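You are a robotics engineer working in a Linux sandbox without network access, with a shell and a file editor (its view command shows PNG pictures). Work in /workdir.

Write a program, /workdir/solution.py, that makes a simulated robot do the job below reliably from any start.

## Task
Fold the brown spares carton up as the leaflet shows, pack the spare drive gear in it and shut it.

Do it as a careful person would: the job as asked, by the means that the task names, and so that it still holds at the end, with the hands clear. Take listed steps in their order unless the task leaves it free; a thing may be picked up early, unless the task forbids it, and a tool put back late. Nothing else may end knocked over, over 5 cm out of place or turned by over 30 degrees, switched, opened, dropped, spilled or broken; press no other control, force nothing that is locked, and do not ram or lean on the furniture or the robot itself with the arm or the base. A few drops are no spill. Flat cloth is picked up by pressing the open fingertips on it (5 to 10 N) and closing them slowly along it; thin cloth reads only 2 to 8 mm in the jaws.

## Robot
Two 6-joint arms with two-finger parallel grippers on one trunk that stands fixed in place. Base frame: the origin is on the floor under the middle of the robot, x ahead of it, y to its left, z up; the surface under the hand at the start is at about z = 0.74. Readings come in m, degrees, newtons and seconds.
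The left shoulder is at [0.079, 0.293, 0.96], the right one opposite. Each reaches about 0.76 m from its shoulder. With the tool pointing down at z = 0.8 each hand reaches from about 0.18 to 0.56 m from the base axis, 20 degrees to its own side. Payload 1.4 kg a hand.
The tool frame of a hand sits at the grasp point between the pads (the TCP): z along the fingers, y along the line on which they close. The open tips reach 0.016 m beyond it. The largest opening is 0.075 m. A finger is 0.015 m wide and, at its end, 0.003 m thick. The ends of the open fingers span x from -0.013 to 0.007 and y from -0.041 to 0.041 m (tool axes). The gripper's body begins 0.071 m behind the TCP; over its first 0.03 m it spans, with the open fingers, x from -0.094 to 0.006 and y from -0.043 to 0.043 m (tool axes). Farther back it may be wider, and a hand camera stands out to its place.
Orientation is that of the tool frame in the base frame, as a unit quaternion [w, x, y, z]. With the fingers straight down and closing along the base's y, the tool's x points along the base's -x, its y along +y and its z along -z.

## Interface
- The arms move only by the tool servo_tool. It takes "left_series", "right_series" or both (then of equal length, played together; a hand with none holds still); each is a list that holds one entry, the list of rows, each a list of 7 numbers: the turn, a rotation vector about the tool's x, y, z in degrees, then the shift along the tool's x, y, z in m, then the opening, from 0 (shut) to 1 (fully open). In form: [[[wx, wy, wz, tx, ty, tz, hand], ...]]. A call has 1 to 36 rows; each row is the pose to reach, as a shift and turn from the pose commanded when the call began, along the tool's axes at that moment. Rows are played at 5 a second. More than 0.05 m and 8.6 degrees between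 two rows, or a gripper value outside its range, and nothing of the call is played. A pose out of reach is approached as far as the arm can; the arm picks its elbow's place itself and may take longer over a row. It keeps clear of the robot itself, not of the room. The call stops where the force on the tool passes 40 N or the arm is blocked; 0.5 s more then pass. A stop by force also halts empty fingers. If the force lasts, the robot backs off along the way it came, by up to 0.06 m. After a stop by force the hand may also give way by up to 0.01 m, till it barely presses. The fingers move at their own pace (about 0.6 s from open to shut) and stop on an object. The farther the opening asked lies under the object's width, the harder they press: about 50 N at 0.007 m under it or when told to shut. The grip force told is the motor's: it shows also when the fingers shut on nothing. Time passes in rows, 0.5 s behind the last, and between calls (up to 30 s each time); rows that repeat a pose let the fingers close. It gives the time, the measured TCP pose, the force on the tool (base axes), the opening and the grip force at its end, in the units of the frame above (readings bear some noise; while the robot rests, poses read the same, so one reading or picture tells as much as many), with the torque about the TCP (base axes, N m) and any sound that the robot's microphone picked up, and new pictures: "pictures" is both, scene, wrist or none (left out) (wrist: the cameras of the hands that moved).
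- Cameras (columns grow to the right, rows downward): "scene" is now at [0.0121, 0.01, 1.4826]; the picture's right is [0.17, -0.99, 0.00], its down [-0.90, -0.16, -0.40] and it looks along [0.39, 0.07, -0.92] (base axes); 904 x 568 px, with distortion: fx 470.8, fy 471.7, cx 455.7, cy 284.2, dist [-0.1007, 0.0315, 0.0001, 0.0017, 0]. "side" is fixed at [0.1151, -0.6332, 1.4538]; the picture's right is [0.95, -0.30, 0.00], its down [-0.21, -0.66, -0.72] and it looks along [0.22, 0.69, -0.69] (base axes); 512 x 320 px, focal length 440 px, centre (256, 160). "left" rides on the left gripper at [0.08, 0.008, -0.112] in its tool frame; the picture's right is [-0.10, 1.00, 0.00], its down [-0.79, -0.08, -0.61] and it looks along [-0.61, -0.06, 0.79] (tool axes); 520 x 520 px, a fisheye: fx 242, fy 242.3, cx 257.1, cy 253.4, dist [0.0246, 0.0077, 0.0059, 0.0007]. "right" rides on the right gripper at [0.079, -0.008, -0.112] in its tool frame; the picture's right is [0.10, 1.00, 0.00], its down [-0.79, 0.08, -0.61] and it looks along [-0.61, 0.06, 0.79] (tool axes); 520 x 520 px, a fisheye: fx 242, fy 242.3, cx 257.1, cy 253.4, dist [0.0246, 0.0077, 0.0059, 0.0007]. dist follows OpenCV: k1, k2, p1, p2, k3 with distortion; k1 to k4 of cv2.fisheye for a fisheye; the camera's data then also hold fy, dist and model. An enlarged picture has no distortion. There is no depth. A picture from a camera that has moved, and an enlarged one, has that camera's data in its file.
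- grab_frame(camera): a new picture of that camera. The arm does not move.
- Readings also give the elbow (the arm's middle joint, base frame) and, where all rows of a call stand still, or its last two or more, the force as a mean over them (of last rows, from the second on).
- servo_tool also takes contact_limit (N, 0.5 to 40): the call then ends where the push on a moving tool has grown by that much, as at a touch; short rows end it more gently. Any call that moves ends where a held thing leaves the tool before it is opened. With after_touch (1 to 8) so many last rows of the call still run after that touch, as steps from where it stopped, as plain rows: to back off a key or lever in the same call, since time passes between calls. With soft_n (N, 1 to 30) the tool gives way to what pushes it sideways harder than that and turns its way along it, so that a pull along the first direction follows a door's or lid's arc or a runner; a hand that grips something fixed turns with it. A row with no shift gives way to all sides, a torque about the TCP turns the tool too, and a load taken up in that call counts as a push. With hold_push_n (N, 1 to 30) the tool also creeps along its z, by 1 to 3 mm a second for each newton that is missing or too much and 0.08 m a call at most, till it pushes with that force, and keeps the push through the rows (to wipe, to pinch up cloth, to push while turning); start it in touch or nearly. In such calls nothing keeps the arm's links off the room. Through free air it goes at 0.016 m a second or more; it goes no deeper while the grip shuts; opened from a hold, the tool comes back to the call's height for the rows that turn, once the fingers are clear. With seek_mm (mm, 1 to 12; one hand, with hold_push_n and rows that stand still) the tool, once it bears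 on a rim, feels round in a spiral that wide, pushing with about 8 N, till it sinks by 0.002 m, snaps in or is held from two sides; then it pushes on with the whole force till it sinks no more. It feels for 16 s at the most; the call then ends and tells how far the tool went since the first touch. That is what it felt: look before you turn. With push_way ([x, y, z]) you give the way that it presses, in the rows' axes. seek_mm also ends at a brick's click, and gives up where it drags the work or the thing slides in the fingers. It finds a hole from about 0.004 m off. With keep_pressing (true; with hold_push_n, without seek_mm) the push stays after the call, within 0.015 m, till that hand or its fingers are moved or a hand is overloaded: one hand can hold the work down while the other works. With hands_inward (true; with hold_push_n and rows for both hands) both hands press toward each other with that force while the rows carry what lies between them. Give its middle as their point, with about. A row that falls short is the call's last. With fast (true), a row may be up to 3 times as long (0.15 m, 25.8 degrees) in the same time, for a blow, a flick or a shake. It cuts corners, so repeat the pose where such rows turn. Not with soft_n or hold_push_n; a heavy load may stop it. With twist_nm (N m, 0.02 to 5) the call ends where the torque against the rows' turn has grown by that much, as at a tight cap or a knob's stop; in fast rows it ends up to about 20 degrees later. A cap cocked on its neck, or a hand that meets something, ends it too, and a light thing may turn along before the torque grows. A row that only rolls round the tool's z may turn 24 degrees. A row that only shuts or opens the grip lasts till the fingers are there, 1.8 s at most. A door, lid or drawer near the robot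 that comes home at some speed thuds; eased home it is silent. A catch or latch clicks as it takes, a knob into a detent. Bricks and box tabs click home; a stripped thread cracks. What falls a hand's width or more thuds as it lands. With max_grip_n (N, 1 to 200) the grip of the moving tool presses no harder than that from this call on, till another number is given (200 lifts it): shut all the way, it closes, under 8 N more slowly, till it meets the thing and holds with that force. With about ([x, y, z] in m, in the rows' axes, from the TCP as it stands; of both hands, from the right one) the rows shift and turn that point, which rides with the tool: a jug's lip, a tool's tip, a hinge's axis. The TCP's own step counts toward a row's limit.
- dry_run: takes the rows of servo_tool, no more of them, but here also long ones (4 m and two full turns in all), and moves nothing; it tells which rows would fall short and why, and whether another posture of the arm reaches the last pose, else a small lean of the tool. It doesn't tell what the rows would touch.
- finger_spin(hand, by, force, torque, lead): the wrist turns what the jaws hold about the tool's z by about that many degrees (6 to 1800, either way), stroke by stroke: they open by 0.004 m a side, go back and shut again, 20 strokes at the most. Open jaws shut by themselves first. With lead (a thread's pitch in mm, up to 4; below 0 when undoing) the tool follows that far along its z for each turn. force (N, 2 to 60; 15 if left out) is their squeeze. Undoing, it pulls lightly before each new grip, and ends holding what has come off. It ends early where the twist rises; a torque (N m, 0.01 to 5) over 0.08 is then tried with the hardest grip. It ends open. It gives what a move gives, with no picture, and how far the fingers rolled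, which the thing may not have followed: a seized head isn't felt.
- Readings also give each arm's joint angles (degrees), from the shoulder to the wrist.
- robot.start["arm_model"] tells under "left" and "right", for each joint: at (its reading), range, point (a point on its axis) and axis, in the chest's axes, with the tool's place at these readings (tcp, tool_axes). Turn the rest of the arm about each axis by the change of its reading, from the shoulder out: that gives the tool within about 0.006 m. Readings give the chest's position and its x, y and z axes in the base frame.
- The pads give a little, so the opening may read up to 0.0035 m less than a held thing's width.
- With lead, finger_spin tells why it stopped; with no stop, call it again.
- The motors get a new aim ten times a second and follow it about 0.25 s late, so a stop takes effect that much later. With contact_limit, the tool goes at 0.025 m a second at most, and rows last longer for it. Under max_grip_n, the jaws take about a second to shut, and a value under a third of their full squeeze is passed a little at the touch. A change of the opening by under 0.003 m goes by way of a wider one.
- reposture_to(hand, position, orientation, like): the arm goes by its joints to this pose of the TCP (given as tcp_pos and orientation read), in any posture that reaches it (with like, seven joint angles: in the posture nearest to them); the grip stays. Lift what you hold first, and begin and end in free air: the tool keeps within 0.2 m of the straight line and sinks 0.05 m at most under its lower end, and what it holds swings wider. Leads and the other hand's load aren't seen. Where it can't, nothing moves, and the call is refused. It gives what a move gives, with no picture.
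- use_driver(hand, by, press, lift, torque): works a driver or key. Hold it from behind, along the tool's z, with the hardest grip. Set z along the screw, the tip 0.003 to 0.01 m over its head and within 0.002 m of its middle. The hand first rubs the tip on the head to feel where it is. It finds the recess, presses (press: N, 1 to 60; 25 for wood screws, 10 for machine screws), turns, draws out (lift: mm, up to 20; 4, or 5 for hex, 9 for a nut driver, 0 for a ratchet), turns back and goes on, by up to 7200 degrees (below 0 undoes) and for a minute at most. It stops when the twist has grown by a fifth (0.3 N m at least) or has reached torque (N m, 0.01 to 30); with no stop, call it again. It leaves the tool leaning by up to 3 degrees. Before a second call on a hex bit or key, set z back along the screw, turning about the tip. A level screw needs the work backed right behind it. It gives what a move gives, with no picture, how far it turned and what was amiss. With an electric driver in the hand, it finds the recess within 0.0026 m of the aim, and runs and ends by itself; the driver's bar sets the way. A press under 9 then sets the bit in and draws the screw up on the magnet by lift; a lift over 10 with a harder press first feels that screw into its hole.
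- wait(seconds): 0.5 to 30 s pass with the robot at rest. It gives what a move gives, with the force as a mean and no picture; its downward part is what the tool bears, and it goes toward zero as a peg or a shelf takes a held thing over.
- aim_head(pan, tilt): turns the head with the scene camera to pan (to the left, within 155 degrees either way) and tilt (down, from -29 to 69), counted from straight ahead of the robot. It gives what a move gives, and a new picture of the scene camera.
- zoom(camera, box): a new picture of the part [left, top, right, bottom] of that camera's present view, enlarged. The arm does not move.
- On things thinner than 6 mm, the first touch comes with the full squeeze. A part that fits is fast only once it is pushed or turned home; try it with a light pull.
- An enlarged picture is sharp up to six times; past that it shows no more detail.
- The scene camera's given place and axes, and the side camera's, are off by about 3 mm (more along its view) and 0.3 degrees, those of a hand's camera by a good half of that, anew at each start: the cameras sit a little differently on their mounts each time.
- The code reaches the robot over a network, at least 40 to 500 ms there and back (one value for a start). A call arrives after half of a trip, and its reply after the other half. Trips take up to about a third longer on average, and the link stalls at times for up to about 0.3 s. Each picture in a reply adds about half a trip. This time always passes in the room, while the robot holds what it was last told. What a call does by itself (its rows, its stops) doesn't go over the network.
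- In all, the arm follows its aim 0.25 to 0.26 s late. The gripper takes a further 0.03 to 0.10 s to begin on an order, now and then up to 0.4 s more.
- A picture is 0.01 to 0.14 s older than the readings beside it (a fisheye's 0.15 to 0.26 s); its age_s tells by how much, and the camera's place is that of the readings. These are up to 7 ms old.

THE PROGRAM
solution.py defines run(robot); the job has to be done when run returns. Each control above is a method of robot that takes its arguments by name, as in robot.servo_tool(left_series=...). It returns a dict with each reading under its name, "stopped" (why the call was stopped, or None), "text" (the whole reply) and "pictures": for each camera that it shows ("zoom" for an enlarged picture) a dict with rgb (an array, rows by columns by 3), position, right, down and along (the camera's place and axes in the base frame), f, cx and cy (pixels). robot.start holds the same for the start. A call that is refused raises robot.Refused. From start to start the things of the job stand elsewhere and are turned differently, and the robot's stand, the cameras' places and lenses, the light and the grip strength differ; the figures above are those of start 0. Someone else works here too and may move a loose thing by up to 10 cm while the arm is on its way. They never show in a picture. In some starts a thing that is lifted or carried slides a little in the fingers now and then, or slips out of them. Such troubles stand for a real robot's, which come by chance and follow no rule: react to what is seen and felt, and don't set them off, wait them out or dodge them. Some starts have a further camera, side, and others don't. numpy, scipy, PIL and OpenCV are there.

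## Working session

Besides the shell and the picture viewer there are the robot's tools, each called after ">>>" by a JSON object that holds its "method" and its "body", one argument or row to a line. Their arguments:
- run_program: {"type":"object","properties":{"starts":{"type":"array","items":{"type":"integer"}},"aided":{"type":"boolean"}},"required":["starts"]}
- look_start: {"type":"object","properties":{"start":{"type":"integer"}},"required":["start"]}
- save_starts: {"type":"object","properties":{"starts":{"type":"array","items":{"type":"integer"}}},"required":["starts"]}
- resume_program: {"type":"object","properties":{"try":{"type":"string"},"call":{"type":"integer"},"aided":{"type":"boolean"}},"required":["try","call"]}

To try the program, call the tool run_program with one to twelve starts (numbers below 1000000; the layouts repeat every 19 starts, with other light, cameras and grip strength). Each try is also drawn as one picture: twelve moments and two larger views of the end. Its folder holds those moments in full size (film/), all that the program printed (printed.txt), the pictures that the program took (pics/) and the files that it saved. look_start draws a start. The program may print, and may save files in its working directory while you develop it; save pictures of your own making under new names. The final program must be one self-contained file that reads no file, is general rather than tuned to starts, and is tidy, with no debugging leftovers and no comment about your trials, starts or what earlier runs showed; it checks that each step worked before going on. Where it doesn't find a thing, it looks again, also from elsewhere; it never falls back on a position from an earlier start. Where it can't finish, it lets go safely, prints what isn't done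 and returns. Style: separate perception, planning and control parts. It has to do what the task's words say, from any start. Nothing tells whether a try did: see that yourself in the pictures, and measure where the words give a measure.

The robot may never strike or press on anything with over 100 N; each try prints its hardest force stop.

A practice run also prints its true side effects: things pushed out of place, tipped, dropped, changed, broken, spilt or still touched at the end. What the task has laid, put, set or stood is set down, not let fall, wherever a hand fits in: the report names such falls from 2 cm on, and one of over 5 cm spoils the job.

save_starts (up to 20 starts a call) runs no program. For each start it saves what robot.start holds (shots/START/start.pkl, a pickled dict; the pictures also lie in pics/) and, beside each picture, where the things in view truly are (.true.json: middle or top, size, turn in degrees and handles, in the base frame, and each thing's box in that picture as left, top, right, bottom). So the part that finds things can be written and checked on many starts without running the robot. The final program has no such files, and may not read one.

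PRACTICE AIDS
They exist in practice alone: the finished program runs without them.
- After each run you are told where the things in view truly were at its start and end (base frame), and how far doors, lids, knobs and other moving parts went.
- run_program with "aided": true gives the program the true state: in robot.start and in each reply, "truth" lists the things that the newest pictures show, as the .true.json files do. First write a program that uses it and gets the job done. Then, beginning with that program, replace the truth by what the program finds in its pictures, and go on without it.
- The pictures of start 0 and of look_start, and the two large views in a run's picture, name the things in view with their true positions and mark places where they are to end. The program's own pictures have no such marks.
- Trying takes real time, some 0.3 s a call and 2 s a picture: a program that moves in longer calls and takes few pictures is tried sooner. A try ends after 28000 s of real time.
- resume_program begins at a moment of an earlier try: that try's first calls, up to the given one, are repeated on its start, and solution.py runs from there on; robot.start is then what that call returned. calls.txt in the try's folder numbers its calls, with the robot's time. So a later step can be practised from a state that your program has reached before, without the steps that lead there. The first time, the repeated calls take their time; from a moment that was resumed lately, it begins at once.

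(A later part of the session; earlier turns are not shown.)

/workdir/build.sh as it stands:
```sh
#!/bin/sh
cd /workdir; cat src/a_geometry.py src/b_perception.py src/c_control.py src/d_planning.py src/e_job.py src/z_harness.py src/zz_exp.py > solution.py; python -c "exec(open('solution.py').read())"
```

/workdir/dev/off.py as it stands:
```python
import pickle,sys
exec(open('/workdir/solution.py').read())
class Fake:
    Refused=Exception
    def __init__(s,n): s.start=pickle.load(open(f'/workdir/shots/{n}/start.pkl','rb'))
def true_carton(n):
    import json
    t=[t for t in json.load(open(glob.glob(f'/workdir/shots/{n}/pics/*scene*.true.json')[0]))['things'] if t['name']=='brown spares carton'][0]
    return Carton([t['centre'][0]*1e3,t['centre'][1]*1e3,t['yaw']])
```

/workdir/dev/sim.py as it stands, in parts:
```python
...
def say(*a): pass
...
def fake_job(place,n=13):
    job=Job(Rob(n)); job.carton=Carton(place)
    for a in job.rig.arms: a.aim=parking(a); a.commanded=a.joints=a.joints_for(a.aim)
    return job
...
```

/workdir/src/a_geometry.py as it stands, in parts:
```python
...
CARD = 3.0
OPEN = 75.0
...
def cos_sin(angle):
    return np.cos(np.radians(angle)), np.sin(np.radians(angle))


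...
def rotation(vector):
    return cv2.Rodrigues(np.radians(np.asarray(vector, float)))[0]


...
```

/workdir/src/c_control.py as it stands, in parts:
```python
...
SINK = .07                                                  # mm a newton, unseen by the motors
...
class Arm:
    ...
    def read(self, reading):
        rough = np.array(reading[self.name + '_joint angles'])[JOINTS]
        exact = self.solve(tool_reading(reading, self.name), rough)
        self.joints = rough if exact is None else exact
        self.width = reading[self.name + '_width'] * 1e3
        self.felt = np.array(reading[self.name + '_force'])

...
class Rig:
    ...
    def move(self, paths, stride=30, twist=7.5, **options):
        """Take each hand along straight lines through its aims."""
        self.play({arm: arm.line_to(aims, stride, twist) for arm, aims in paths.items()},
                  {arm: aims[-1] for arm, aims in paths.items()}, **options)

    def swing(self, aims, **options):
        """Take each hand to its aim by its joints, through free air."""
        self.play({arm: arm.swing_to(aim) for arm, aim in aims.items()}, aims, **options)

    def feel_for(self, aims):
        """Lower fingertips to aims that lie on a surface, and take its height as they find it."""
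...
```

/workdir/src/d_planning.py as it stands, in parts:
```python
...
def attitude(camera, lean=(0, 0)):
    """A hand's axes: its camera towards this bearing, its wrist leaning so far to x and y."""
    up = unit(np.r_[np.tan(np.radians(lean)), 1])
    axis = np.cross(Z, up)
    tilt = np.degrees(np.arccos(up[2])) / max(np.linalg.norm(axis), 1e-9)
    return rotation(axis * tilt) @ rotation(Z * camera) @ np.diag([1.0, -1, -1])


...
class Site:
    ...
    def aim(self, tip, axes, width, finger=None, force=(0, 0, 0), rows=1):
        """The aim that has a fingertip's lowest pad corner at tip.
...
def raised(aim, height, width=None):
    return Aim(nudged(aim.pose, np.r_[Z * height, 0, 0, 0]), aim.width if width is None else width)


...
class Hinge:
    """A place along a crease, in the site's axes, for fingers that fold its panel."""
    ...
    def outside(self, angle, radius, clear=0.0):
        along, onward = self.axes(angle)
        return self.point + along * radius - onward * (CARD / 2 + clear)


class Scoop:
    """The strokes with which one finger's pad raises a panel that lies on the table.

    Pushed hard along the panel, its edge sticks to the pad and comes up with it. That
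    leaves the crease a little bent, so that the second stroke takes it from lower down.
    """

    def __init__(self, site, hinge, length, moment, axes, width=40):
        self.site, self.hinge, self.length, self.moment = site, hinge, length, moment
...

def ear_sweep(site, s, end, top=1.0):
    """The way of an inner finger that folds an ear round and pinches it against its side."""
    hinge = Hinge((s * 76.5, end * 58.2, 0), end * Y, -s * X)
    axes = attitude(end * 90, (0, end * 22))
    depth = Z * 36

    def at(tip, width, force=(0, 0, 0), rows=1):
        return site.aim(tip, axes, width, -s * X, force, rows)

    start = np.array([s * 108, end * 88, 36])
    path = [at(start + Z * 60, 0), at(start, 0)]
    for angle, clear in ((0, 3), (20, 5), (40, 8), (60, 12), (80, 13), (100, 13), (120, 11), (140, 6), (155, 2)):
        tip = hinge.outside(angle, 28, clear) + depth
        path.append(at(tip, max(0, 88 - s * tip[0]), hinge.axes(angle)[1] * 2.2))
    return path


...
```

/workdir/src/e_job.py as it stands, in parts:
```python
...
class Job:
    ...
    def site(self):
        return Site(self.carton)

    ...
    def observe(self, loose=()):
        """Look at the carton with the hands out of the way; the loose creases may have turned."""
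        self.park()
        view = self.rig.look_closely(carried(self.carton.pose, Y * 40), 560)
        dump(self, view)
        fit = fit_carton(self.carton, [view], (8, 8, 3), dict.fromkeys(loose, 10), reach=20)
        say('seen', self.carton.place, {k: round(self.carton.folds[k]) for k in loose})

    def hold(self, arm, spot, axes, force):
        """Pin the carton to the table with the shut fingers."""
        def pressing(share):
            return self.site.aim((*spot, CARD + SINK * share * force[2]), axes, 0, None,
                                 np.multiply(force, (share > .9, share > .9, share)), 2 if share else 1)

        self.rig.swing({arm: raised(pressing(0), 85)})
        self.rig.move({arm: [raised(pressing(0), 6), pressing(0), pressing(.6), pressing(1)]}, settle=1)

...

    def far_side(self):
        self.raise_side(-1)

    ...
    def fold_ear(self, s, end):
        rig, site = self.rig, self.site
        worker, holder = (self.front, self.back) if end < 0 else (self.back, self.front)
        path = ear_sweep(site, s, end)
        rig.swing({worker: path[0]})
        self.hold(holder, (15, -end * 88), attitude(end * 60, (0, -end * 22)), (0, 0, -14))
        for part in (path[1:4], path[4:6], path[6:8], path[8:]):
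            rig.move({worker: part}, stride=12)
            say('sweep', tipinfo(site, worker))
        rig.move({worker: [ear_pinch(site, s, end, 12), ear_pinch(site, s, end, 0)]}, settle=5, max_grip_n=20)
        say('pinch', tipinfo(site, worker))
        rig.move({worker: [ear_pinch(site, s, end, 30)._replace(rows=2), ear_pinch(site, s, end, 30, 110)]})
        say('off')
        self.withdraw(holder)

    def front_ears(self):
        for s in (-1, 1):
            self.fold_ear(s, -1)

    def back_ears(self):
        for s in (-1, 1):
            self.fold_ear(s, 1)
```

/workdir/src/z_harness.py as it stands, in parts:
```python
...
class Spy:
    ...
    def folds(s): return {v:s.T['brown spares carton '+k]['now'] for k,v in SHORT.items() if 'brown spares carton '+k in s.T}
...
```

>>> {"method": "resume_program", "body": {
  "try": "029_start13",
  "call": 24,
  "aided": true
}}

```text
start 13: the program ran to its end; ended at 104 s after 22 calls; force stops 0; side effects: none; picture: runs/030_start13/film.png
truly, at the start (base frame, m): brown spares carton middle [0.319, -0.048, 0.741], turned -177.0 degrees; spare drive gear middle [0.301, 0.349, 0.759], turned 88.0 degrees; brown spares carton inside top [0.319, -0.05, 0.743], turned -177.0 degrees; brown spares carton right side middle [0.215, -0.054, 0.741], turned to -0.0 degrees (shut 90.0, open 0.0); brown spares carton back wall middle [0.323, -0.137, 0.741], turned to -0.0 degrees (shut 90.0, open 0.0); brown spares carton right back ear middle [0.22, -0.141, 0.741], turned to 0.0 degrees (shut 90.0, open 0.0); brown spares carton front wall middle [0.314, 0.041, 0.741], turned to -0.0 degrees (shut 90.0, open 0.0); brown spares carton right front ear middle [0.211, 0.034, 0.741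], turned to -0.0 degrees (shut 90.0, open 0.0); brown spares carton wall top middle [0.313, 0.072, 0.741], turned to -0.0 degrees (shut 90.0, open 0.0); brown spares carton inner wall middle [0.311, 0.102, 0.741], turned to -0.0 degrees (shut 90.0, open 0.0); brown spares carton left side middle [0.423, -0.043, 0.741], turned to -0.0 degrees (shut 90.0, open 0.0); brown spares carton lid middle [0.328, -0.221, 0.741], turned to -0.0 degrees (shut 90.0, open 0.0); brown spares carton left back ear middle [0.427, -0.13, 0.741], turned to 0.0 degrees (shut 90.0, open 0.0); brown spares carton right lid wing middle [0.236, -0.229, 0.741], turned to 0.0 degrees (shut 90.0, open 0.0); brown spares carton left front ear middle [0.418, 0.045, 0.741], turned to -0.0 degrees (shut 90.0, open 0.0); brown spares carton left lid wing middle [0.42, -0.219, 0.741], turned to 0.0 degrees (shut 90.0, open 0.0)
truly, at the end (base frame, m): brown spares carton middle [0.302, -0.006, 0.742], turned -180.0 degrees; spare drive gear middle [0.301, 0.349, 0.759], turned 88.0 degrees; brown spares carton inside top [0.302, -0.007, 0.743], turned -180.0 degrees; brown spares carton left side middle [0.402, -0.005, 0.755], turned to 29.5 degrees (shut 90.0, open 0.0); brown spares carton left front ear middle [0.402, 0.082, 0.755], turned to 0.0 degrees (shut 90.0, open 0.0); brown spares carton lid middle [0.302, -0.179, 0.742], turned to 0.0 degrees (shut 90.0, open 0.0); brown spares carton back wall middle [0.302, -0.095, 0.742], turned to -0.0 degrees (shut 90.0, open 0.0); brown spares carton left back ear middle [0.402, -0.093, 0.755], turned to 0.1 degrees (shut 90.0, open 0.0); brown spares carton right lid wing middle [0.21, -0.182, 0.742], turned to 0.0 degrees (shut 90.0, open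 0.0); brown spares carton lid flap middle [0.302, -0.258, 0.742], turned to -0.0 degrees (shut 90.0, open 0.0); brown spares carton left lid wing middle [0.394, -0.182, 0.742], turned to 0.1 degrees (shut 90.0, open 0.0); brown spares carton right back ear middle [0.198, -0.093, 0.742], turned to 0.0 degrees (shut 90.0, open 0.0); brown spares carton front wall middle [0.302, 0.084, 0.742], turned to 0.2 degrees (shut 90.0, open 0.0); brown spares carton wall top middle [0.302, 0.115, 0.742], turned to -0.0 degrees (shut 90.0, open 0.0); carton leaflet middle [0.597, -0.036, 0.873], turned -87.0 degrees; brown spares carton inner wall middle [0.302, 0.145, 0.742], turned to -0.0 degrees (shut 90.0, open 0.0)
truly, parts that move: brown spares carton right side turns from 90 (shut) to 0 (open) degrees: -0 at the start, -0 to -0 on the way, 0 at the end; brown spares carton back wall turns from 90 (shut) to 0 (open) degrees: -0 at the start, -0 to 0.1 on the way, -0 at the end; brown spares carton right back ear turns from 90 (shut) to 0 (open) degrees: 0 at the start, 0 to 0 on the way, 0 at the end; brown spares carton front wall turns from 90 (shut) to 0 (open) degrees: -0 at the start, -0 to 0.4 on the way, 0.2 at the end; brown spares carton right front ear turns from 90 (shut) to 0 (open) degrees: -0 at the start, -0 to -0 on the way, 0 at the end; brown spares carton wall top turns from 90 (shut) to 0 (open) degrees: -0 at the start, -0 to -0 on the way, -0 at the end; brown spares carton inner wall turns from 90 (shut) to 0 (open) degrees: -0 at the start, -0 to -0 on the way, -0 at the end; brown spares carton left side turns from 90 (shut) to 0 (open) degrees: -0 at the start, -0 to 63.6 on the way, 29.5 at the end
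resumed /workdir/state/60.7_0.290_-0.153.pkl [ 0.   0.2 -0.1  0.1  0.  -0.1  0. ]
[26 67s] above w 75.0 g 0.0 F [-6.9  5.6  1.5] off [-0.6 -0.9  0.6 -0.   0.2  0. ] | [309.  -4. 742.] 180.0 t0 
[27 69s] pressed w 74.7 g 0.0 F [-4.2  0.4 19.7] off [ 0.2  1.3  0.6  0.7 -0.4  0.1] | [309.  -4. 741.] 180.0 t0 
[28 71s] closed w 67.3 g 8.4 F [-2.2  0.  21.7] off [ 1.4  1.   0.   0.4 -0.2  0. ] | [311.  -3. 741.] 180.0 t0 
[29 72s] tilt (4, 10) w 66.3 g 11.9 F [ 1.3 -1.8 21.4] off [-2.   0.3 -0.1 -0.1  0.1  0.1] | [311.  -3. 741.] 180.0 t0 LS=15
[30 74s] tilt (16, 22) w 63.8 g 8.4 F [ 0.4 -0.9 18.9] off [-1.5  0.8 -0.3 -0.   0.4  0.1] | [311.  -3. 741.] 180.0 t0 LS=30
[31 76s] tilt (28, 34) w 48.3 g 0.0 F [-2.5  1.4 12.9] off [-3.1 -0.1 -3.9 -0.4  0.7  0.3] | [308.  -4. 741.] 180.0 t0 LS=17
[32 79s] released w 74.5 g 0.0 F [-7.1  4.7  0.7] off [-0.2 -0.5 -0.2 -0.  -0.2  0.3] | [307.  -5. 741.] 180.0 t0 LS=16
[33 80s] pressed w 73.9 g 0.0 F [ 0.8 -3.6 21.3] off [-0.5  0.4  0.4  0.5 -0.5  0.2] | [307.  -4. 741.] 180.0 t0 LS=16
[34 82s] closed w 63.3 g 13.1 F [ 2.8 -3.6 21.5] off [ 0.9  0.1  0.5  0.1 -0.6  0. ] | [311.  -4. 741.] 180.0 t0 LS=17
[35 84s] tilt (4, 10) w 61.0 g 10.0 F [-0.8  0.3 19.6] off [ 0.5  0.1 -0.1 -0.   0.   0.2] | [311.  -4. 741.] 180.0 t0 LS=32
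[36 87s] tilt (16, 22) w 50.2 g 11.2 F [-1.5  1.3 17.6] off [ 1.9 -0.7 -1.7 -0.2 -0.5  0.5] | [306.  -5. 741.] 180.0 t0 LS=43
[37 88s] tilt (28, 34) w 49.6 g 8.1 F [ 3.5 -1.5 14.6] off [ 4.2 -2.2  0.6 -0.5 -1.3 -0.1] | [306.  -5. 741.] 180.0 t0 LS=56
[38 90s] released w 74.5 g 0.1 F [-5.8  4.4  2.1] off [ 0.8 -0.9 -0.2 -0.1 -0.2  0. ] | [302.  -5. 741.] 180.0 t0 LS=24
[39 92s] pressed w 74.5 g 0.2 F [-2.6  1.4 17.8] off [ 1.4  0.1  0.6  0.2 -0.6  0.1] | [302.  -5. 741.] 180.0 t0 LS=24
[40 94s] closed w 53.6 g 12.0 F [-2.   1.  20.3] off [-2.3  0.2  0.3  0.2  0.1  0.2] | [305.  -5. 741.] 180.0 t0 LS=24
[41 96s] tilt (4, 10) w 51.1 g 8.6 F [-1.1 -0.1 19.4] off [ 0.5 -0.7 -0.  -0.1 -0.2  0.1] | [305.  -5. 741.] 180.0 t0 LS=39
[42 98s] tilt (16, 22) w 46.7 g 14.1 F [-1.4  1.6 19.8] off [ 1.7 -1.1 -0.5 -0.3 -0.4  0.2] | [304.  -5. 741.] 180.0 t0 LS=51
[43 99s] tilt (28, 34) w 46.4 g 12.5 F [ 1.  -2.3 18.3] off [ 3.1 -0.3  0.1 -0.4 -0.7  0.4] | [304.  -5. 741.] 180.0 t0 LS=64
[44 101s] released w 74.3 g 0.1 F [-4.7  4.6  1.4] off [ 0.5 -0.6 -0.2  0.1 -0.6  0.1] | [302.  -6. 742.] -180.0 t0 LS=30
  cpu 0.2
[46 104s] CHECKPOINT after pinch_exp call 46 | [302.  -6. 742.] -180.0 t0 LS=30
```

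```bash
cd /workdir && python3 - <<'E'
p='src/d_planning.py'; s=open(p).read()
a=s.index("class Scoop:"); b=s.index("def ear_sweep")
s=s[:a]+'''class Pinch:
    """One hand starts a fold on the table.

    One fingertip presses the card down behind the crease, the other pad takes the
    panel by its edge, and the hand tilts about the first.
    """

    CLEAR = 8
    LEVEL = -2.4

    def __init__(self, site, hinge, length, camera):
        self.site, self.hinge, self.camera = site, hinge, camera
        self.behind = min(14, OPEN - 1 - self.CLEAR - length)
        self.span = self.behind + length

    def at(self, tilt, gap, press=0.0, rows=1):
        way = self.hinge.way
        axes = rotation(np.cross(way, Z) * tilt) @ attitude(self.camera)
        heel = self.hinge.point - way * (self.behind + 3) + Z * (CARD / 2 - SINK * press)
        return self.site.aim(heel, axes, gap + 6, -way, -Z * press, rows)._replace(width=gap)

    def ready(self, press=0.0):
        return self.at(self.LEVEL, self.span + self.CLEAR, press, 2)

    def shut(self, gap, tilts):
        return [self.at(tilt, gap, 18)._replace(width=0) for tilt in tilts]

    def release(self, tilt, gap):
        return [self.at(tilt, gap + 4, 6), raised(self.at(tilt, gap + self.CLEAR), 3),
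                raised(self.at(tilt / 2, OPEN), 12), raised(self.ready(), 12)]


class Scoop:
    """The stroke with which one pad takes a half-raised panel by its edge and bends it over."""

    def __init__(self, site, hinge, length, moment, axes, width=40):
        self.site, self.hinge, self.length, self.moment = site, hinge, length, moment
        self.axes, self.width = axes, width

    def at(self, angle, overlap, share=1.0, clear=0.0):
        """The pad reaches so far past the panel's edge; once the panel is upright, its tip bears on it."""
        along, onward = self.hinge.axes(angle)
        if angle < 90:
            tip = self.hinge.outside(angle, self.length) - Z * overlap + self.hinge.way * (clear - overlap / 20)
            force = self.moment / self.length * onward - np.interp(angle, (30, 70), (4, 0)) * along
        else:
            tip = self.hinge.outside(angle, self.length - overlap, clear)
            force = self.moment / (self.length - overlap) * onward
        return self.site.aim(tip, self.axes, self.width, self.hinge.way, share * force)

    def overlap(self, rest):
        return min(18, self.length * cos_sin(rest)[1] - 3)

    def ready(self, rest):
        return self.at(rest, self.overlap(rest), 0, 10)

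    def bend(self, rest, top):
        first = self.overlap(rest)
        angles = np.linspace(rest, top, round((top - rest) / 11))
        return ([self.at(rest, first, .3), self.at(rest, first)]
                + [self.at(angle, np.interp(angle, (55, 85), (first, 18))) for angle in angles])

    def release(self, top):
        path = [self.at(angle, 18, 0) for angle in np.linspace(top - 10, 55, 6)]
        return path + [raised(path[-1], 70)]


'''+s[b:]
open(p,'w').write(s)

p='src/e_job.py'; s=open(p).read()
a=s.index("    def hold(self"); b=s.index("    def far_side")
s=s[:a]+'''    def hold(self, arm, spot, axes, force, width=0):
        """Pin the carton to the table with the fingertips."""
        def pressing(share):
            return self.site.aim((*spot, CARD + SINK * share * force[2]), axes, width, None,
                                 np.multiply(force, (share > .9, share > .9, share)), 2 if share else 1)

        self.rig.swing({arm: raised(pressing(0), 85)})
        self.rig.move({arm: [raised(pressing(0), 6), pressing(0), pressing(.6), pressing(1)]}, settle=1)

    def withdraw(self, arm, height=85):
        rest = raised(arm.aim, 2)._replace(rows=2)
        self.rig.move({arm: [rest, raised(rest, height)]})

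    def pinch_up(self, arm, pinch):
        """Break a crease that lies on the table, so that its panel stays a little raised."""
        rig = self.rig
        rig.swing({arm: raised(pinch.ready(), 85)})
        rig.feel_for({arm: pinch.ready()})
        for top in (24, 34):
            rig.move({arm: [pinch.ready(), pinch.ready(18)]})
            rig.move({arm: pinch.shut(pinch.span, [pinch.LEVEL])}, max_grip_n=12, settle=4)
            say('shut', arm.width)
            rig.move({arm: pinch.shut(arm.width, np.linspace(3, top, 5))})
            say('tilted', arm.width)
            rig.move({arm: pinch.release(top, arm.width)})
        self.withdraw(arm)

    def raise_side(self, s):
        rig, worker, holder = self.rig, self.front, self.back
        side = 'side', s * self.site.near
        self.pinch_up(worker, Pinch(self.site, Hinge((s * 76.5, -10, CARD / 2), s * X), 55, -90))
        self.carton.folds[side] = 20
        self.observe([side])
        rest = self.carton.folds[side]
        scoop = Scoop(self.site, Hinge((s * 76.5, -35, CARD / 2), s * X), 55, 175,
                      attitude(-90, (3 * s, -12)))
        rig.swing({worker: raised(scoop.ready(rest), 85)})
        if s < 0:
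            self.hold(holder, (30, 48), attitude(-60, (5, 25)), (-4, 0, -25))
        else:
            self.hold(holder, (-10, 48), attitude(0, (10, 25)), (4, 0, -25))
        rig.move({worker: [scoop.ready(rest)]})
        rig.move({worker: scoop.bend(rest, 145)}, settle=3)
        say('bent', tipinfo(self.site, worker))
        rig.move({worker: scoop.release(145)})
        self.withdraw(holder)
        self.carton.folds[side] = 70
        self.observe([side])

'''+s[b:]
s=s.replace("""self.hold(holder, (15, -end * 88), attitude(end * 60, (0, -end * 22)), (0, 0, -14))""","""self.hold(holder, (5, -end * 88), attitude(end * 60, (-11, -end * 19)), (0, 0, -24), 60)""")
open(p,'w').write(s)
E
echo "STAGES=['survey','arrange','far_side','near_side','front_ears','back_ears']" > src/zz_exp.py; ./build.sh
sed -i '/^_sc=Job.scoop/,$d' dev/sim.py
cat > dev/t9.py <<'E'
exec(open('/workdir/dev/sim.py').read())
def tipinfo(*a): pass
job=fake_job([300,0,180])
job.far_side(); job.carton.place[0]=348; job.raise_side(1); job.front_ears(); job.back_ears()
E
python3 dev/t9.py
```

```text
   pinch_up:1078 rows 17 gap 308(5, 0) body 201 far 472 margin 17 l4
   _ff:54 rows 3 gap 306(5, 0) body 348 far 451 margin 22 l4
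   pinch_up:1081 rows 4 gap 306(5, 0) body 348 far 458 margin 31 l4
   pinch_up:1082 rows 1 gap 305(5, 0) body 360 far 428 margin 35 l4
   pinch_up:1084 rows 6 gap 282(5, 0) body 257 far 403 margin 41 l4
   pinch_up:1086 rows 6 gap 277(5, 0) body 261 far 448 margin 29 l4
   pinch_up:1081 rows 4 gap 306(5, 0) body 348 far 458 margin 30 l4
   pinch_up:1082 rows 1 gap 305(5, 0) body 360 far 428 margin 35 l4
   pinch_up:1084 rows 10 gap 282(5, 0) body 228 far 403 margin 41 l4
   pinch_up:1086 rows 8 gap 276(5, 2) body 232 far 448 margin 29 l4
   withdraw:1073 rows 5 gap 306(5, 0) body 348 far 448 margin 14 l4
   park:955 rows 17 gap 351(1, 0) body 188 far 471 margin 15 l4
   raise_side:1098 rows 17 gap 362(1, 0) body 199 far 463 margin 28 l4
   hold:1068 rows 9 gap 78(5, 6) body 189 far 358 margin 21 r6
   hold:1069 rows 8 gap 56(1, 6) body 184 far 320 margin 21 r6
   raise_side:1103 rows 3 gap 61(1, 6) body 378 far 448 margin 35 l4
   raise_side:1104 rows 13 gap 50(5, 6) body 280 far 433 margin 42 l4
   raise_side:1106 rows 9 gap 52(1, 5) body 292 far 413 margin 32 l4
   withdraw:1073 rows 5 gap 48(1, 6) body 189 far 320 margin 21 r6
   park:955 rows 17 gap 89(0, 0) body 188 far 445 margin 28 l4
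   pinch_up:1078 rows 17 gap 248(5, 2) body 185 far 389 margin 29 l4
   _ff:54 rows 3 gap 251(5, 2) body 185 far 293 margin 44 l4
   pinch_up:1081 rows 4 gap 264(5, 2) body 175 far 293 margin 54 l4
   pinch_up:1082 rows 1 gap 270(5, 2) body 193 far 260 margin 55 l4
   pinch_up:1084 rows 6 gap 275(5, 2) body 218 far 358 margin 28 l4
   pinch_up:1086 rows 6 gap 261(5, 2) body 185 far 348 margin 23 l4
   pinch_up:1081 rows 4 gap 262(5, 2) body 175 far 293 margin 53 l4
   pinch_up:1082 rows 1 gap 270(5, 2) body 193 far 260 margin 55 l4
   pinch_up:1084 rows 10 gap 275(5, 2) body 218 far 385 margin 16 l4
   pinch_up:1086 rows 8 gap 261(5, 2) body 185 far 378 margin 9 l4
   withdraw:1073 rows 5 gap 248(5, 2) body 185 far 289 margin 35 l4
   park:955 rows 17 gap 279(5, 2) body 188 far 387 margin 28 l4
   raise_side:1098 rows 17 gap 306(5, 2) body 179 far 367 margin 30 l4
   hold:1068 rows 10 gap 53(1, 2) body 208 far 416 margin 32 r4
   hold:1069 rows 8 gap 62(1, 2) body 226 far 418 margin 56 r3
   raise_side:1103 rows 3 gap 67(5, 7) body 179 far 259 margin 49 l3
   raise_side:1104 rows 13 gap 32(5, 7) body 192 far 353 margin 50 l3
   raise_side:1106 rows 9 gap 33(5, 7) body 209 far 339 margin 50 l4
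   withdraw:1073 rows 5 gap 51(5, 7) body 235 far 418 margin 56 r3
   park:955 rows 17 gap 84(1, 0) body 188 far 416 margin 28 l4
   fold_ear:1122 rows 17 gap 442(1, 0) body 196 far 464 margin 29 l4
   hold:1068 rows 8 gap 128(1, 2) body 217 far 405 margin 30 r4
   hold:1069 rows 8 gap 127(1, 2) body 298 far 423 margin 39 r6
   fold_ear:1125 rows 8 gap 116(1, 2) body 379 far 466 margin 40 l4
   fold_ear:1125 rows 2 gap 110(1, 2) body 374 far 434 margin 53 l4
   fold_ear:1125 rows 2 gap 95(1, 2) body 371 far 439 margin 55 l4
   fold_ear:1125 rows 5 gap 80(1, 2) body 372 far 445 margin 54 l4
   fold_ear:1127 rows 2 gap 77(1, 2) body 380 far 436 margin 52 l4
   fold_ear:1129 rows 5 gap 77(1, 2) body 380 far 442 margin 38 l4
   withdraw:1073 rows 5 gap 65(1, 2) body 299 far 421 margin 39 r6
   fold_ear:1122 rows 5 gap 36(1, 2) body 195 far 380 margin 41 l3
   hold:1068 rows 1 gap 97(1, 2) body 300 far 397 margin 39 r6
   hold:1069 rows 8 gap 96(1, 2) body 298 far 423 margin 39 r6
   fold_ear:1125 rows 8 gap 92(1, 2) body 195 far 284 margin 35 l3
   fold_ear:1125 rows 2 gap 88(1, 2) body 229 far 295 margin 41 l3
   fold_ear:1125 rows 2 gap 72(1, 2) body 234 far 303 margin 44 l3
   fold_ear:1125 rows 5 gap 46(1, 2) body 225 far 302 margin 47 l3
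   fold_ear:1127 rows 2 gap 43(1, 2) body 225 far 281 margin 50 l3
   fold_ear:1129 rows 5 gap 43(1, 2) body 225 far 287 margin 50 l3
   withdraw:1073 rows 5 gap 30(1, 2) body 299 far 421 margin 39 r6
   fold_ear:1122 rows 19 gap 34(1, 2) body 269 far 451 margin 38 r4
   hold:1068 rows 19 gap 86(5, 1) body 199 far 397 margin 39 l6
   hold:1069 rows 8 gap 127(2, 1) body 298 far 423 margin 39 l6
   fold_ear:1125 rows 8 gap 116(2, 1) body 379 far 466 margin 40 r4
   fold_ear:1125 rows 2 gap 110(2, 1) body 374 far 434 margin 53 r4
   fold_ear:1125 rows 2 gap 95(2, 1) body 371 far 439 margin 55 r4
   fold_ear:1125 rows 5 gap 80(2, 1) body 372 far 445 margin 54 r4
   fold_ear:1127 rows 2 gap 77(2, 1) body 380 far 436 margin 52 r4
   fold_ear:1129 rows 5 gap 77(2, 1) body 380 far 442 margin 38 r4
   withdraw:1073 rows 5 gap 65(2, 1) body 299 far 421 margin 39 l6
   fold_ear:1122 rows 5 gap 36(2, 1) body 195 far 380 margin 41 r3
   hold:1068 rows 1 gap 97(2, 1) body 300 far 397 margin 39 l6
   hold:1069 rows 8 gap 96(2, 1) body 298 far 423 margin 39 l6
   fold_ear:1125 rows 8 gap 93(2, 1) body 195 far 284 margin 35 r3
   fold_ear:1125 rows 2 gap 88(2, 1) body 229 far 295 margin 41 r3
   fold_ear:1125 rows 2 gap 72(2, 1) body 234 far 303 margin 44 r3
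   fold_ear:1125 rows 5 gap 46(2, 1) body 225 far 302 margin 47 r3
   fold_ear:1127 rows 2 gap 43(2, 1) body 225 far 281 margin 50 r3
   fold_ear:1129 rows 5 gap 43(2, 1) body 225 far 287 margin 50 r3
   withdraw:1073 rows 5 gap 30(2, 1) body 299 far 421 margin 39 l6
```

>>> {"method": "run_program", "body": {
  "starts": [13,8],
  "aided": true
}}

```text
start 13: the program ran to its end; ended at 291 s after 121 calls; force stops 0; side effects: none; picture: runs/031_start13/film.png
truly, at the start (base frame, m): brown spares carton middle [0.319, -0.048, 0.741], turned -177.0 degrees; spare drive gear middle [0.301, 0.349, 0.759], turned 88.0 degrees; brown spares carton inside top [0.319, -0.05, 0.743], turned -177.0 degrees; brown spares carton right side middle [0.215, -0.054, 0.741], turned to -0.0 degrees (shut 90.0, open 0.0); brown spares carton back wall middle [0.323, -0.137, 0.741], turned to -0.0 degrees (shut 90.0, open 0.0); brown spares carton right back ear middle [0.22, -0.141, 0.741], turned to 0.0 degrees (shut 90.0, open 0.0); brown spares carton front wall middle [0.314, 0.041, 0.741], turned to -0.0 degrees (shut 90.0, open 0.0); brown spares carton right front ear middle [0.211, 0.034, 0.741], turned to -0.0 degrees (shut 90.0, open 0.0); brown spares carton wall top middle [0.313, 0.072, 0.741], turned to -0.0 degrees (shut 90.0, open 0.0); brown spares carton inner wall middle [0.311, 0.102, 0.741], turned to -0.0 degrees (shut 90.0, open 0.0); brown spares carton left side middle [0.423, -0.043, 0.741], turned to -0.0 degrees (shut 90.0, open 0.0); brown spares carton lid middle [0.328, -0.221, 0.741], turned to -0.0 degrees (shut 90.0, open 0.0); brown spares carton left back ear middle [0.427, -0.13, 0.741], turned to 0.0 degrees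 (shut 90.0, open 0.0); brown spares carton right lid wing middle [0.236, -0.229, 0.741], turned to 0.0 degrees (shut 90.0, open 0.0); brown spares carton left front ear middle [0.418, 0.045, 0.741], turned to -0.0 degrees (shut 90.0, open 0.0); brown spares carton left lid wing middle [0.42, -0.219, 0.741], turned to 0.0 degrees (shut 90.0, open 0.0)
truly, at the end (base frame, m): brown spares carton middle [0.366, 0.001, 0.742], turned 179.0 degrees; spare drive gear middle [0.301, 0.349, 0.759], turned 88.0 degrees; brown spares carton inside top [0.366, -0.001, 0.743], turned 179.0 degrees; brown spares carton right side middle [0.28, 0.002, 0.768], turned to 70.7 degrees (shut 90.0, open 0.0); brown spares carton front wall middle [0.367, 0.09, 0.742], turned to 0.3 degrees (shut 90.0, open 0.0); brown spares carton wall top middle [0.368, 0.121, 0.742], turned to 1.0 degrees (shut 90.0, open 0.0); brown spares carton right back ear middle [0.279, -0.085, 0.768], turned to 1.4 degrees (shut 90.0, open 0.0); brown spares carton right front ear middle [0.281, 0.09, 0.767], turned to -0.3 degrees (shut 90.0, open 0.0); brown spares carton left front ear middle [0.452, 0.087, 0.768], turned to -1.2 degrees (shut 90.0, open 0.0); brown spares carton inner wall middle [0.368, 0.151, 0.743], turned to 1.0 degrees (shut 90.0, open 0.0); brown spares carton left side middle [0.45, -0.001, 0.768], turned to 72.6 degrees (shut 90.0, open 0.0); brown spares carton back wall middle [0.364, -0.088, 0.742], turned to -0.1 degrees (shut 90.0, open 0.0); brown spares carton right lid wing middle [0.271, -0.174, 0.742], turned to 0.1 degrees (shut 90.0, open 0.0); brown spares carton left back ear middle [0.448, -0.088, 0.768], turned to 1.3 degrees (shut 90.0, open 0.0); brown spares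 carton lid middle [0.363, -0.172, 0.742], turned to 0.0 degrees (shut 90.0, open 0.0); carton leaflet middle [0.597, -0.036, 0.873], turned -87.0 degrees
truly, parts that move: brown spares carton right side turns from 90 (shut) to 0 (open) degrees: -0 at the start, -0 to 134.5 on the way, 70.7 at the end; brown spares carton back wall turns from 90 (shut) to 0 (open) degrees: -0 at the start, -2.9 to 1.5 on the way, -0.1 at the end; brown spares carton right back ear turns from 90 (shut) to 0 (open) degrees: 0 at the start, -1 to 8.8 on the way, 1.4 at the end; brown spares carton front wall turns from 90 (shut) to 0 (open) degrees: -0 at the start, -3.8 to 2 on the way, 0.3 at the end; brown spares carton right front ear turns from 90 (shut) to 0 (open) degrees: -0 at the start, -0.7 to 8.4 on the way, -0.3 at the end; brown spares carton wall top turns from 90 (shut) to 0 (open) degrees: -0 at the start, -0 to 1.5 on the way, 1 at the end; brown spares carton inner wall turns from 90 (shut) to 0 (open) degrees: -0 at the start, -0 to 1.2 on the way, 1 at the end; brown spares carton left side turns from 90 (shut) to 0 (open) degrees: -0 at the start, -0 to 138.2 on the way, 72.6 at the end
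9.0 t0 LFE=1 RFE=1 LBE=-1 RBE=-1 LS=73 RS=103 WT=1 IW=1 LID=1
[97 238s] pinch left tip [ 78.3 -33.7  35.6] off [ 2.6 -3.5 -0.3] F [-0.1 -0.1  1. ] w 0.0 | [366.   0. 741.] 179.0 t0 LFE=1 RFE=1 LBE=-1 RBE=-1 LS=73 RS=93 WT=1 IW=1 LID=1
[98 240s] off | [366.   0. 742.] 179.0 t0 LFE=1 RFE=1 LBE=-1 RBE=-1 LS=73 RS=71 WT=1 IW=1 LID=1
  cpu 0.2
[100 243s] CHECKPOINT after front_ears call 100 | [366.   1. 742.] 179.0 t0 LFE=1 RFE=1 LBE=-1 RBE=-1 LS=73 RS=71 WT=1 IW=1
[104 258s] sweep right tip [-86.   85.7  35.7] off [ 3.7 -1.  -0.2] F [-1.4  1.7 -0.7] w 14.8 | [366.   1. 742.] 179.0 t0 RFE=1 LBE=8 RBE=-1 LS=100 RS=71 WT=1 IW=1
[105 260s] sweep right tip [-60.3  82.5  36.5] off [-2.9 -1.3  0.8] F [-7.2 -0.9 -1.1] w 28.7 | [366.   1. 742.] 179.0 t1 LFE=-7 RFE=1 LBE=10 RBE=-1 LS=108 RS=71 FW=1 WT=1 IW=1 BW=-2 LID=1
[106 261s] sweep right tip [-56.2  66.   38.1] off [-10.8  -1.8   3.2] F [-4.2  0.9  1.1] w 41.4 | [366.   1. 742.] 179.0 t1 LFE=-13 RFE=1 LBE=8 RBE=-1 LS=117 RS=71 FW=1 WT=1 IW=1 BW=-3 LID=2
[107 263s] sweep right tip [-70.9  33.   39. ] off [-10.3  -1.3   3.7] F [-0.3  0.6 -1.3] w 26.2 | [366.   1. 742.] 179.0 t0 LFE=-1 RFE=1 LBE=1 RBE=-1 LS=101 RS=71 WT=1 IW=1
[108 266s] pinch right tip [-78.2  30.2  36.2] off [-2.5  0.1  0.2] F [0.5 0.1 0.7] w 0.0 | [366.   1. 742.] 179.0 t0 LFE=-1 RFE=1 LBE=1 RBE=-1 LS=92 RS=71 WT=1 IW=1
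[109 268s] off | [365.   1. 742.] 179.0 t0 LFE=-1 RFE=1 LBE=1 RBE=-1 LS=73 RS=71 WT=1 IW=1
[114 278s] sweep right tip [87.9 84.6 37.4] off [-1.9 -2.2  1.4] F [4.  2.  0.7] w 14.8 | [365.   1. 742.] 179.0 t1 LFE=-1 RFE=1 LBE=1 RBE=6 LS=73 RS=102 WT=1 IW=1 BW=-1
[115 280s] sweep right tip [61.9 84.1 35.3] off [ 4.5  0.2 -0.4] F [4.5 2.6 1.3] w 28.7 | [365.   1. 742.] 179.0 t1 LFE=-1 RFE=1 LBE=1 RBE=9 LS=73 RS=111 FW=1 WT=1 IW=1 BW=-2 LID=1
[116 281s] sweep right tip [60.6 74.9 33.8] off [15.2  6.6 -0.8] F [5.5 4.3 1.9] w 41.6 | [366.   1. 742.] 179.0 t1 LFE=-1 LBE=1 RBE=8 LS=73 RS=117 FW=1 WT=1 IW=1 BW=-3 LID=2
[117 283s] sweep right tip [72.8 39.1 34. ] off [12.2  4.4 -1.2] F [4.7 4.9 1.7] w 26.2 | [366.   1. 742.] 179.0 t0 LFE=-1 LBE=1 RBE=1 LS=73 RS=102 WT=1 IW=1
[118 286s] pinch right tip [78.8 33.9 35.5] off [ 3.1  3.6 -0.4] F [-0.3 -0.8  0.7] w 0.0 | [366.   1. 742.] 179.0 t0 LFE=-1 LBE=1 RBE=1 LS=73 RS=93 WT=1 IW=1
[119 288s] off | [366.   1. 742.] 179.0 t1 LFE=-1 LBE=1 RBE=1 LS=73 RS=71 WT=1 IW=1 BW=-1
  cpu 0.2
[121 291s] CHECKPOINT after back_ears call 121 | [366.   1. 742.] 179.0 t0 LFE=-1 LBE=1 RBE=1 LS=73 RS=71 WT=1 IW=1

start 8: the program ran to its end; ended at 82 s after 33 calls; force stops 0; side effects: spares carton left side is still touched; picture: runs/031_start8/film.png
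truly, at the start (base frame, m): brown spares carton middle [0.36, -0.005, 0.741], turned -156.0 degrees; spare drive gear middle [0.487, 0.202, 0.759], turned -17.0 degrees; brown spares carton inside top [0.361, -0.007, 0.743], turned -156.0 degrees; brown spares carton right back ear middle [0.3, -0.127, 0.741], turned to 0.0 degrees (shut 90.0, open 0.0); brown spares carton back wall middle [0.396, -0.087, 0.741], turned to -0.0 degrees (shut 90.0, open 0.0); brown spares carton right side middle [0.265, -0.047, 0.741], turned to -0.0 degrees (shut 90.0, open 0.0); brown spares carton right lid wing middle [0.346, -0.203, 0.741], turned to 0.0 degrees (shut 90.0, open 0.0); brown spares carton lid middle [0.43, -0.164, 0.741], turned to -0.0 degrees (shut 90.0, open 0.0); brown spares carton right front ear middle [0.23, 0.034, 0.741], turned to -0.0 degrees (shut 90.0, open 0.0); brown spares carton front wall middle [0.324, 0.077, 0.741], turned to -0.0 degrees (shut 90.0, open 0.0); brown spares carton left back ear middle [0.491, -0.044, 0.741], turned to 0.0 degrees (shut 90.0, open 0.0); brown spares carton left side middle [0.456, 0.037, 0.741], turned to -0.0 degrees (shut 90.0, open 0.0); brown spares carton wall top middle [0.312, 0.105, 0.741], turned to -0.0 degrees (shut 90.0, open 0.0); brown spares carton left lid wing middle [0.515, -0.13, 0.741], turned to 0.0 degrees (shut 90.0, open 0.0); brown spares carton lid flap middle [0.461, -0.236, 0.741], turned to -0.0 degrees (shut 90.0, open 0.0); brown spares carton inner wall middle [0.3, 0.133, 0.741], turned to -0.0 degrees (shut 90.0, open 0.0)
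truly, at the end (base frame, m): brown spares carton middle [0.292, 0.002, 0.741], turned -180.0 degrees; spare drive gear middle [0.487, 0.202, 0.759], turned -17.0 degrees; brown spares carton inside top [0.292, 0.0, 0.743], turned -180.0 degrees; brown spares carton left side middle [0.39, 0.002, 0.758], turned to 37.5 degrees (shut 90.0, open 0.0); brown spares carton left front ear middle [0.389, 0.09, 0.758], turned to 0.0 degrees (shut 90.0, open 0.0); brown spares carton left back ear middle [0.39, -0.085, 0.758], turned to 0.7 degrees (shut 90.0, open 0.0); brown spares carton lid middle [0.293, -0.172, 0.742], turned to -0.1 degrees (shut 90.0, open 0.0); brown spares carton back wall middle [0.292, -0.088, 0.741], turned to 0.1 degrees (shut 90.0, open 0.0); brown spares carton front wall middle [0.291, 0.091, 0.742], turned to 0.1 degrees (shut 90.0, open 0.0); brown spares carton right lid wing middle [0.201, -0.175, 0.742], turned to -0.0 degrees (shut 90.0, open 0.0); brown spares carton left lid wing middle [0.385, -0.174, 0.742], turned to 0.1 degrees (shut 90.0, open 0.0); brown spares carton wall top middle [0.291, 0.122, 0.742], turned to 0.5 degrees (shut 90.0, open 0.0); brown spares carton lid flap middle [0.293, -0.251, 0.742], turned to -0.0 degrees (shut 90.0, open 0.0); brown spares carton right back ear middle [0.188, -0.087, 0.742], turned to 0.7 degrees (shut 90.0, open 0.0); brown spares carton inner wall middle [0.29, 0.152, 0.742], turned to 0.3 degrees (shut 90.0, open 0.0); brown spares carton right side middle [0.187, 0.001, 0.742], turned to 0.1 degrees (shut 90.0, open 0.0)
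truly, parts that move: brown spares carton right back ear turns from 90 (shut) to 0 (open) degrees: 0 at the start, 0 to 0.8 on the way, 0.7 at the end; brown spares carton back wall turns from 90 (shut) to 0 (open) degrees: -0 at the start, -0 to 0.6 on the way, 0.1 at the end; brown spares carton right side turns from 90 (shut) to 0 (open) degrees: -0 at the start, -0 to 0.1 on the way, 0.1 at the end; brown spares carton right lid wing turns from 90 (shut) to 0 (open) degrees: 0 at the start, 0 to 0 on the way, -0 at the end; brown spares carton lid turns from 90 (shut) to 0 (open) degrees: -0 at the start, -0.1 to 1.4 on the way, -0.1 at the end; brown spares carton right front ear turns from 90 (shut) to 0 (open) degrees: -0 at the start, -0 to -0 on the way, -0 at the end; brown spares carton front wall turns from 90 (shut) to 0 (open) degrees: -0 at the start, -0 to 2 on the way, 0.1 at the end; brown spares carton left back ear turns from 90 (shut) to 0 (open) degrees: 0 at the start, 0 to 0.8 on the way, 0.7 at the end
calibration [2.4 2.8 3.8 2.  4.4] [(array([-0.8, -0. ,  0.2,  0.2, -1. ,  4.9]), array([ 0.1,  0.2, -0. ]), array([  80.4,    8.6, -113.7])), (array([ 0.2,  1. , -0.2,  0.9,  1.6, -1.6]), array([ 0.3,  0.2, -0. ]), array([  78.8,   -6.4, -112.3]))] [-2.7 -2.5  1.8 -0.2  0.1 -0.2] [360.2  -5.1 203.3]
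  cpu 1.2
[6 15s] CHECKPOINT after survey call 6 | [360.  -5. 741.] -156.0 t0 
   touch left 0.4 10.4
   touch right -5.0 3.2
[12 25s] squeezed left tip [  -3.7 -175.3    1.4] off [1.1 2.3 1.9] F [-3.  -0.7 -2.8] w 45.4 right tip [  4.1 276.1   0.4] off [-1.  -1.3  0.9] F [-2.2  5.   0.5] w 45.4 | [359.  -6. 742.] -156.0 t0 
[13 29s] moved left tip [  -0.8 -176.9    7.8] off [3.7 0.7 1.3] F [ 0.  -5.5  0.3] w 45.4 right tip [  4.1 277.    6.5] off [-0.8 -0.4  0. ] F [-4.2  6.  -2.9] w 45.4 | [296.   2. 742.] -179.0 t1 LBE=1 FW=2 WT=1 BW=1 LID=1
[16 34s] slid [298.    3.1 180.3] | [297.   3. 741.] -179.0 t0 LBE=1 RBE=1 FW=1 WT=1
calibration [ 1.2  1.6  2.9  0.7  0.7  1.1  1.5  1.   2.5 14.1  3.   1.2  1.9  1.5  2.1  2.1] [(array([ 0.3, -0.6,  0.9, -0.3, -1.1,  6.1]), array([-0.1, -1.5, -0.7]), array([  80.5,    8.6, -113.7])), (array([-0.1, -0.2,  0.7,  2.1,  2. , -2. ]), array([ 1.4,  2.9, -0.8]), array([  78.8,   -6.4, -112.4]))] [-13.4  -7.6   0.1  -0.3  -0.2  -0.4] [291.2  -4.  180. ]
  cpu 2.7
[23 59s] CHECKPOINT after arrange call 23 | [297.   3. 741.] -179.0 t0 LBE=1 RBE=1 FW=1 WT=1
   touch left 2.6 5.8
[28 70s] shut 68.0 | [299.   3. 741.] -179.0 t0 LBE=1 RBE=1 FW=1 WT=1
[29 73s] tilted 28.1 | [301.   2. 741.] -180.0 t0 LBE=1 RBE=1 LS=11 WT=1
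[32 79s] shut 57.2 | [293.   2. 741.] -180.0 t0 LBE=1 RBE=1 LS=11
  NOTE 33 None ['left hand out of reach, approached as far as the arm can: row 8 (row 8: the arm would meet the other arm; short by 0.006 m and 5.0 degrees)']
[33 82s] FAILED Trouble('a move was cut short') ['run:1203', 'far_side:1112', 'raise_side:1092', 'pinch_up:1084', 'move:647', 'play:1189', 'play:639'] | [292.   2. 741.] -180.0 t0 LBE=1 RBE=1 LS=38
```

```bash
cd /workdir && sed -n '3,45p' runs/031_start13/printed.txt | cut -c1-230
```

```text
[6 16s] CHECKPOINT after survey call 6 | [319. -48. 741.] -177.0 t0 
   touch left -0.7 3.5
   touch right 2.3 13.6
[10 25s] squeezed left tip [  -3.1 -175.6    1. ] off [1.8 1.9 1.6] F [-0.9 -4.6 -0.6] w 45.4 right tip [ -4.4 276.1   0.1] off [ 0.5 -1.2  0.8] F [-1.2  5.3  0.7] w 45.4 | [318. -50. 742.] -177.0 t0 
[11 28s] moved left tip [  -0.3 -177.1    7.2] off [4.4 0.6 0.6] F [ 2.8 -5.3 -1.3] w 45.4 right tip [  5.  275.1   6.1] off [ 0.1 -2.3 -0.4] F [-2.7  6.  -2.1] w 45.4 | [309.  -2. 742.] -179.0 t0 FW=2 WT=1 IW=1 BW=1 LID=1
[14 33s] slid [299.1  -1.4 180. ] | [310.  -3. 742.] -180.0 t0 FW=1 WT=1 IW=1
calibration [1.1 1.4 1.5 1.3 0.7 0.9 1.6 0.6 0.9 1.6 3.5 2.3 1.  1.1 1.6 2.2] [(array([ 0.4,  0.8, -0.4,  3.7,  2.1, -0. ]), array([ 1.2, -2.5, -1. ]), array([  78. ,    8.9, -109.8])), (array([ 0.2, -0.6,  1.1,  1.2, -0.1, -2.2])
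  cpu 2.5
[21 59s] CHECKPOINT after arrange call 21 | [310.  -3. 742.] -180.0 t0 FW=1 WT=1 IW=1
   touch left 2.5 6.4
[26 70s] shut 67.10000000000001 | [311.  -3. 741.] -180.0 t0 WT=1 IW=1
[27 73s] tilted 46.5 | [312.  -3. 741.] -180.0 t0 LS=9 WT=1 IW=1
[30 79s] shut 63.8 | [310.  -3. 741.] -180.0 t0 LS=10 WT=1 IW=1
[31 82s] tilted 50.5 | [304.  -4. 741.] -180.0 t0 LS=44 WT=1
[35 91s] seen [286.7  -5.1 180.7] {('side', -1): 16} | [298.  -5. 742.] -179.0 t0 LS=18 WT=1
[40 108s] bent left tip [-50.  -34.1  24.6] off [-0.8  0.9  0.7] F [-3.4  1.7  8.1] w 40.3 | [298.  -5. 741.] -179.0 t0 LFE=-7 LBE=-7 LS=138 WT=1
[44 117s] seen [287.4  -3.8 180.8] {('side', -1): 73} | [299.  -3. 741.] -179.0 t0 LFE=-1 LBE=-1 LS=73 WT=1
  cpu 0.6
[45 119s] CHECKPOINT after far_side call 45 | [299.  -3. 741.] -179.0 t0 LFE=-1 LBE=-1 LS=73 WT=1
   touch right 1.6 12.6
   touch left -1.6 17.6
[50 128s] squeezed left tip [  -3.3 -175.8    0.1] off [1.6 2.2 0.7] F [ 0.2 -5.9 -0.5] w 46.4 right tip [ -3.8 273.9   0.7] off [ 1.  -3.2  1.5] F [2.3 4.1 2.8] w 45.4 | [298.  -4. 742.] -179.0 t0 LFE=-1 LBE=-1 LS=73 WT=1
[51 131s] moved left tip [  -2.6 -174.7    7.5] off [2.1 3.3 1.3] F [ 4.8 -6.   1. ] w 46.4 right tip [ -6.1 274.6   7.8] off [-1.1 -2.6  1.5] F [2.9 4.8 1.4] w 45.4 | [359.  -1. 743.] -180.0 t1 LFE=-1 LBE=-1 LS=73 FW=2 WT=1 BW=2 
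[55 138s] seen [346.6  -0.9 180.2] {} | [358.  -1. 742.] -180.0 t0 LFE=-1 LBE=-1 RBE=1 LS=73 FW=1 WT=1
[55 138s] slid [346.6  -0.9 180.2] | [358.  -1. 742.] -180.0 t0 LFE=-1 LBE=-1 RBE=1 LS=73 FW=1 WT=1
   touch left 1.8 8.3
[60 149s] shut 61.9 | [356.  -1. 741.] -180.0 t0 LFE=-1 LBE=-1 RBE=1 LS=72 WT=1
[61 152s] tilted 46.0 | [356.  -1. 741.] -180.0 t0 LFE=-1 LBE=-1 RBE=1 LS=72 RS=7 WT=1
[64 157s] shut 61.199999999999996 | [356.   0. 741.] 180.0 t0 LFE=-1 LBE=-1 RBE=1 LS=72 RS=7
[65 160s] tilted 50.0 | [361.  -1. 741.] 180.0 t0 LFE=-1 LBE=-1 RBE=1 LS=72 RS=40
[69 169s] seen [354.3  -1.3 179.2] {('side', 1): 15} | [367.  -1. 741.] 179.0 t0 LFE=-1 LBE=-1 RBE=1 LS=72 RS=15
[74 186s] bent left tip [ 52.1 -37.7  24.3] off [ 2.6 -2.5  0.4] F [ 2.1 -2.4  5. ] w 40.7 | [367.  -1. 741.] 179.0 t0 LFE=-1 RFE=-1 LBE=-1 RBE=-1 LS=72 RS=134
[78 195s] seen [354.7  -0.6 179.1] {('side', 1): 70} | [367.  -1. 742.] 179.0 t0 LFE=-1 RFE=-1 LBE=-1 RBE=-1 LS=72 RS=71
  cpu 0.8
[79 197s] CHECKPOINT after near_side call 79 | [367.  -1. 742.] 179.0 t0 LFE=-1 RFE=-1 LBE=-1 RBE=-1 LS=72 RS=71
[83 210s] sweep left tip [-87.2 -87.9  35.2] off [ 2.5 -1.2 -0.7] F [ 0.8 -0.9 -0.7] w 14.8 | [367.  -1. 742.] 179.0 t0 LFE=7 RFE=-1 LBE=-1 RBE=-1 LS=101 RS=71
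[84 211s] sweep left tip [-61.1 -82.9  36.6] off [-3.7  0.9  0.8] F [-5.5 -1.5 -0.8] w 28.5 | [367.  -1. 742.] 179.0 t1 LFE=9 RFE=-1 LBE=-8 RBE=-1 LS=110 RS=71 FW=-2 WT=1 BW=1
[85 212s] sweep left tip [-57.9 -67.4  37. ] off [-12.3   0.2   2.1] F [-0.2 -3.5  1.7] w 41.0 | [367.  -1. 742.] 179.0 t1 LFE=8 RFE=-1 LBE=-12 RBE=-1 LS=117 RS=71 FW=-3 WT=1 IW=1 BW=1
[86 214s] sweep left tip [-71.7 -33.9  37.1] off [-12.3   0.5   2. ] F [-2.  -1.4 -0.4] w 28.5 | [367.  -1. 742.] 179.0 t0 LFE=1 RFE=-1 LBE=-1 RBE=-1 LS=102 RS=71 WT=1 IW=1
[87 217s] pinch left tip [-78.4 -31.   35.8] off [-2.9 -1.  -0.2] F [ 0.3 -1.  -1. ] w 0.6 | [366.  -1. 742.] 179.0 t0 LFE=1 RFE=-1 LBE=-1 RBE=-1 LS=95 RS=71 WT=1 IW=1
[88 219s] off | [366.  -1. 742.] 179.0 t0 LFE=1 RFE=-1 LBE=-1 RBE=-1 LS=73 RS=71 WT=1 IW=1
[93 230s] sweep left tip [ 88.3 -88.1  36.7] off [-1.3 -1.4  0.9] F [ 3.7 -1.9  1.2] w 14.8 | [366.  -1. 742.] 179.0 t0 LFE=1 RFE=6 LBE=-1 RBE=-1 LS=73 RS=98 WT=1 IW=1 LID=1
[94 231s] sweep left tip [ 60.8 -85.7  36.5] off [ 3.7 -1.9  0.7] F [ 2.9 -2.6  0.6] w 29.3 | [366.  -1. 742.] 179.0 t1 LFE=1 RFE=8 LBE=-1 RBE=-1 LS=73 RS=109 FW=-2 WT=1 IW=1 LID=1
```

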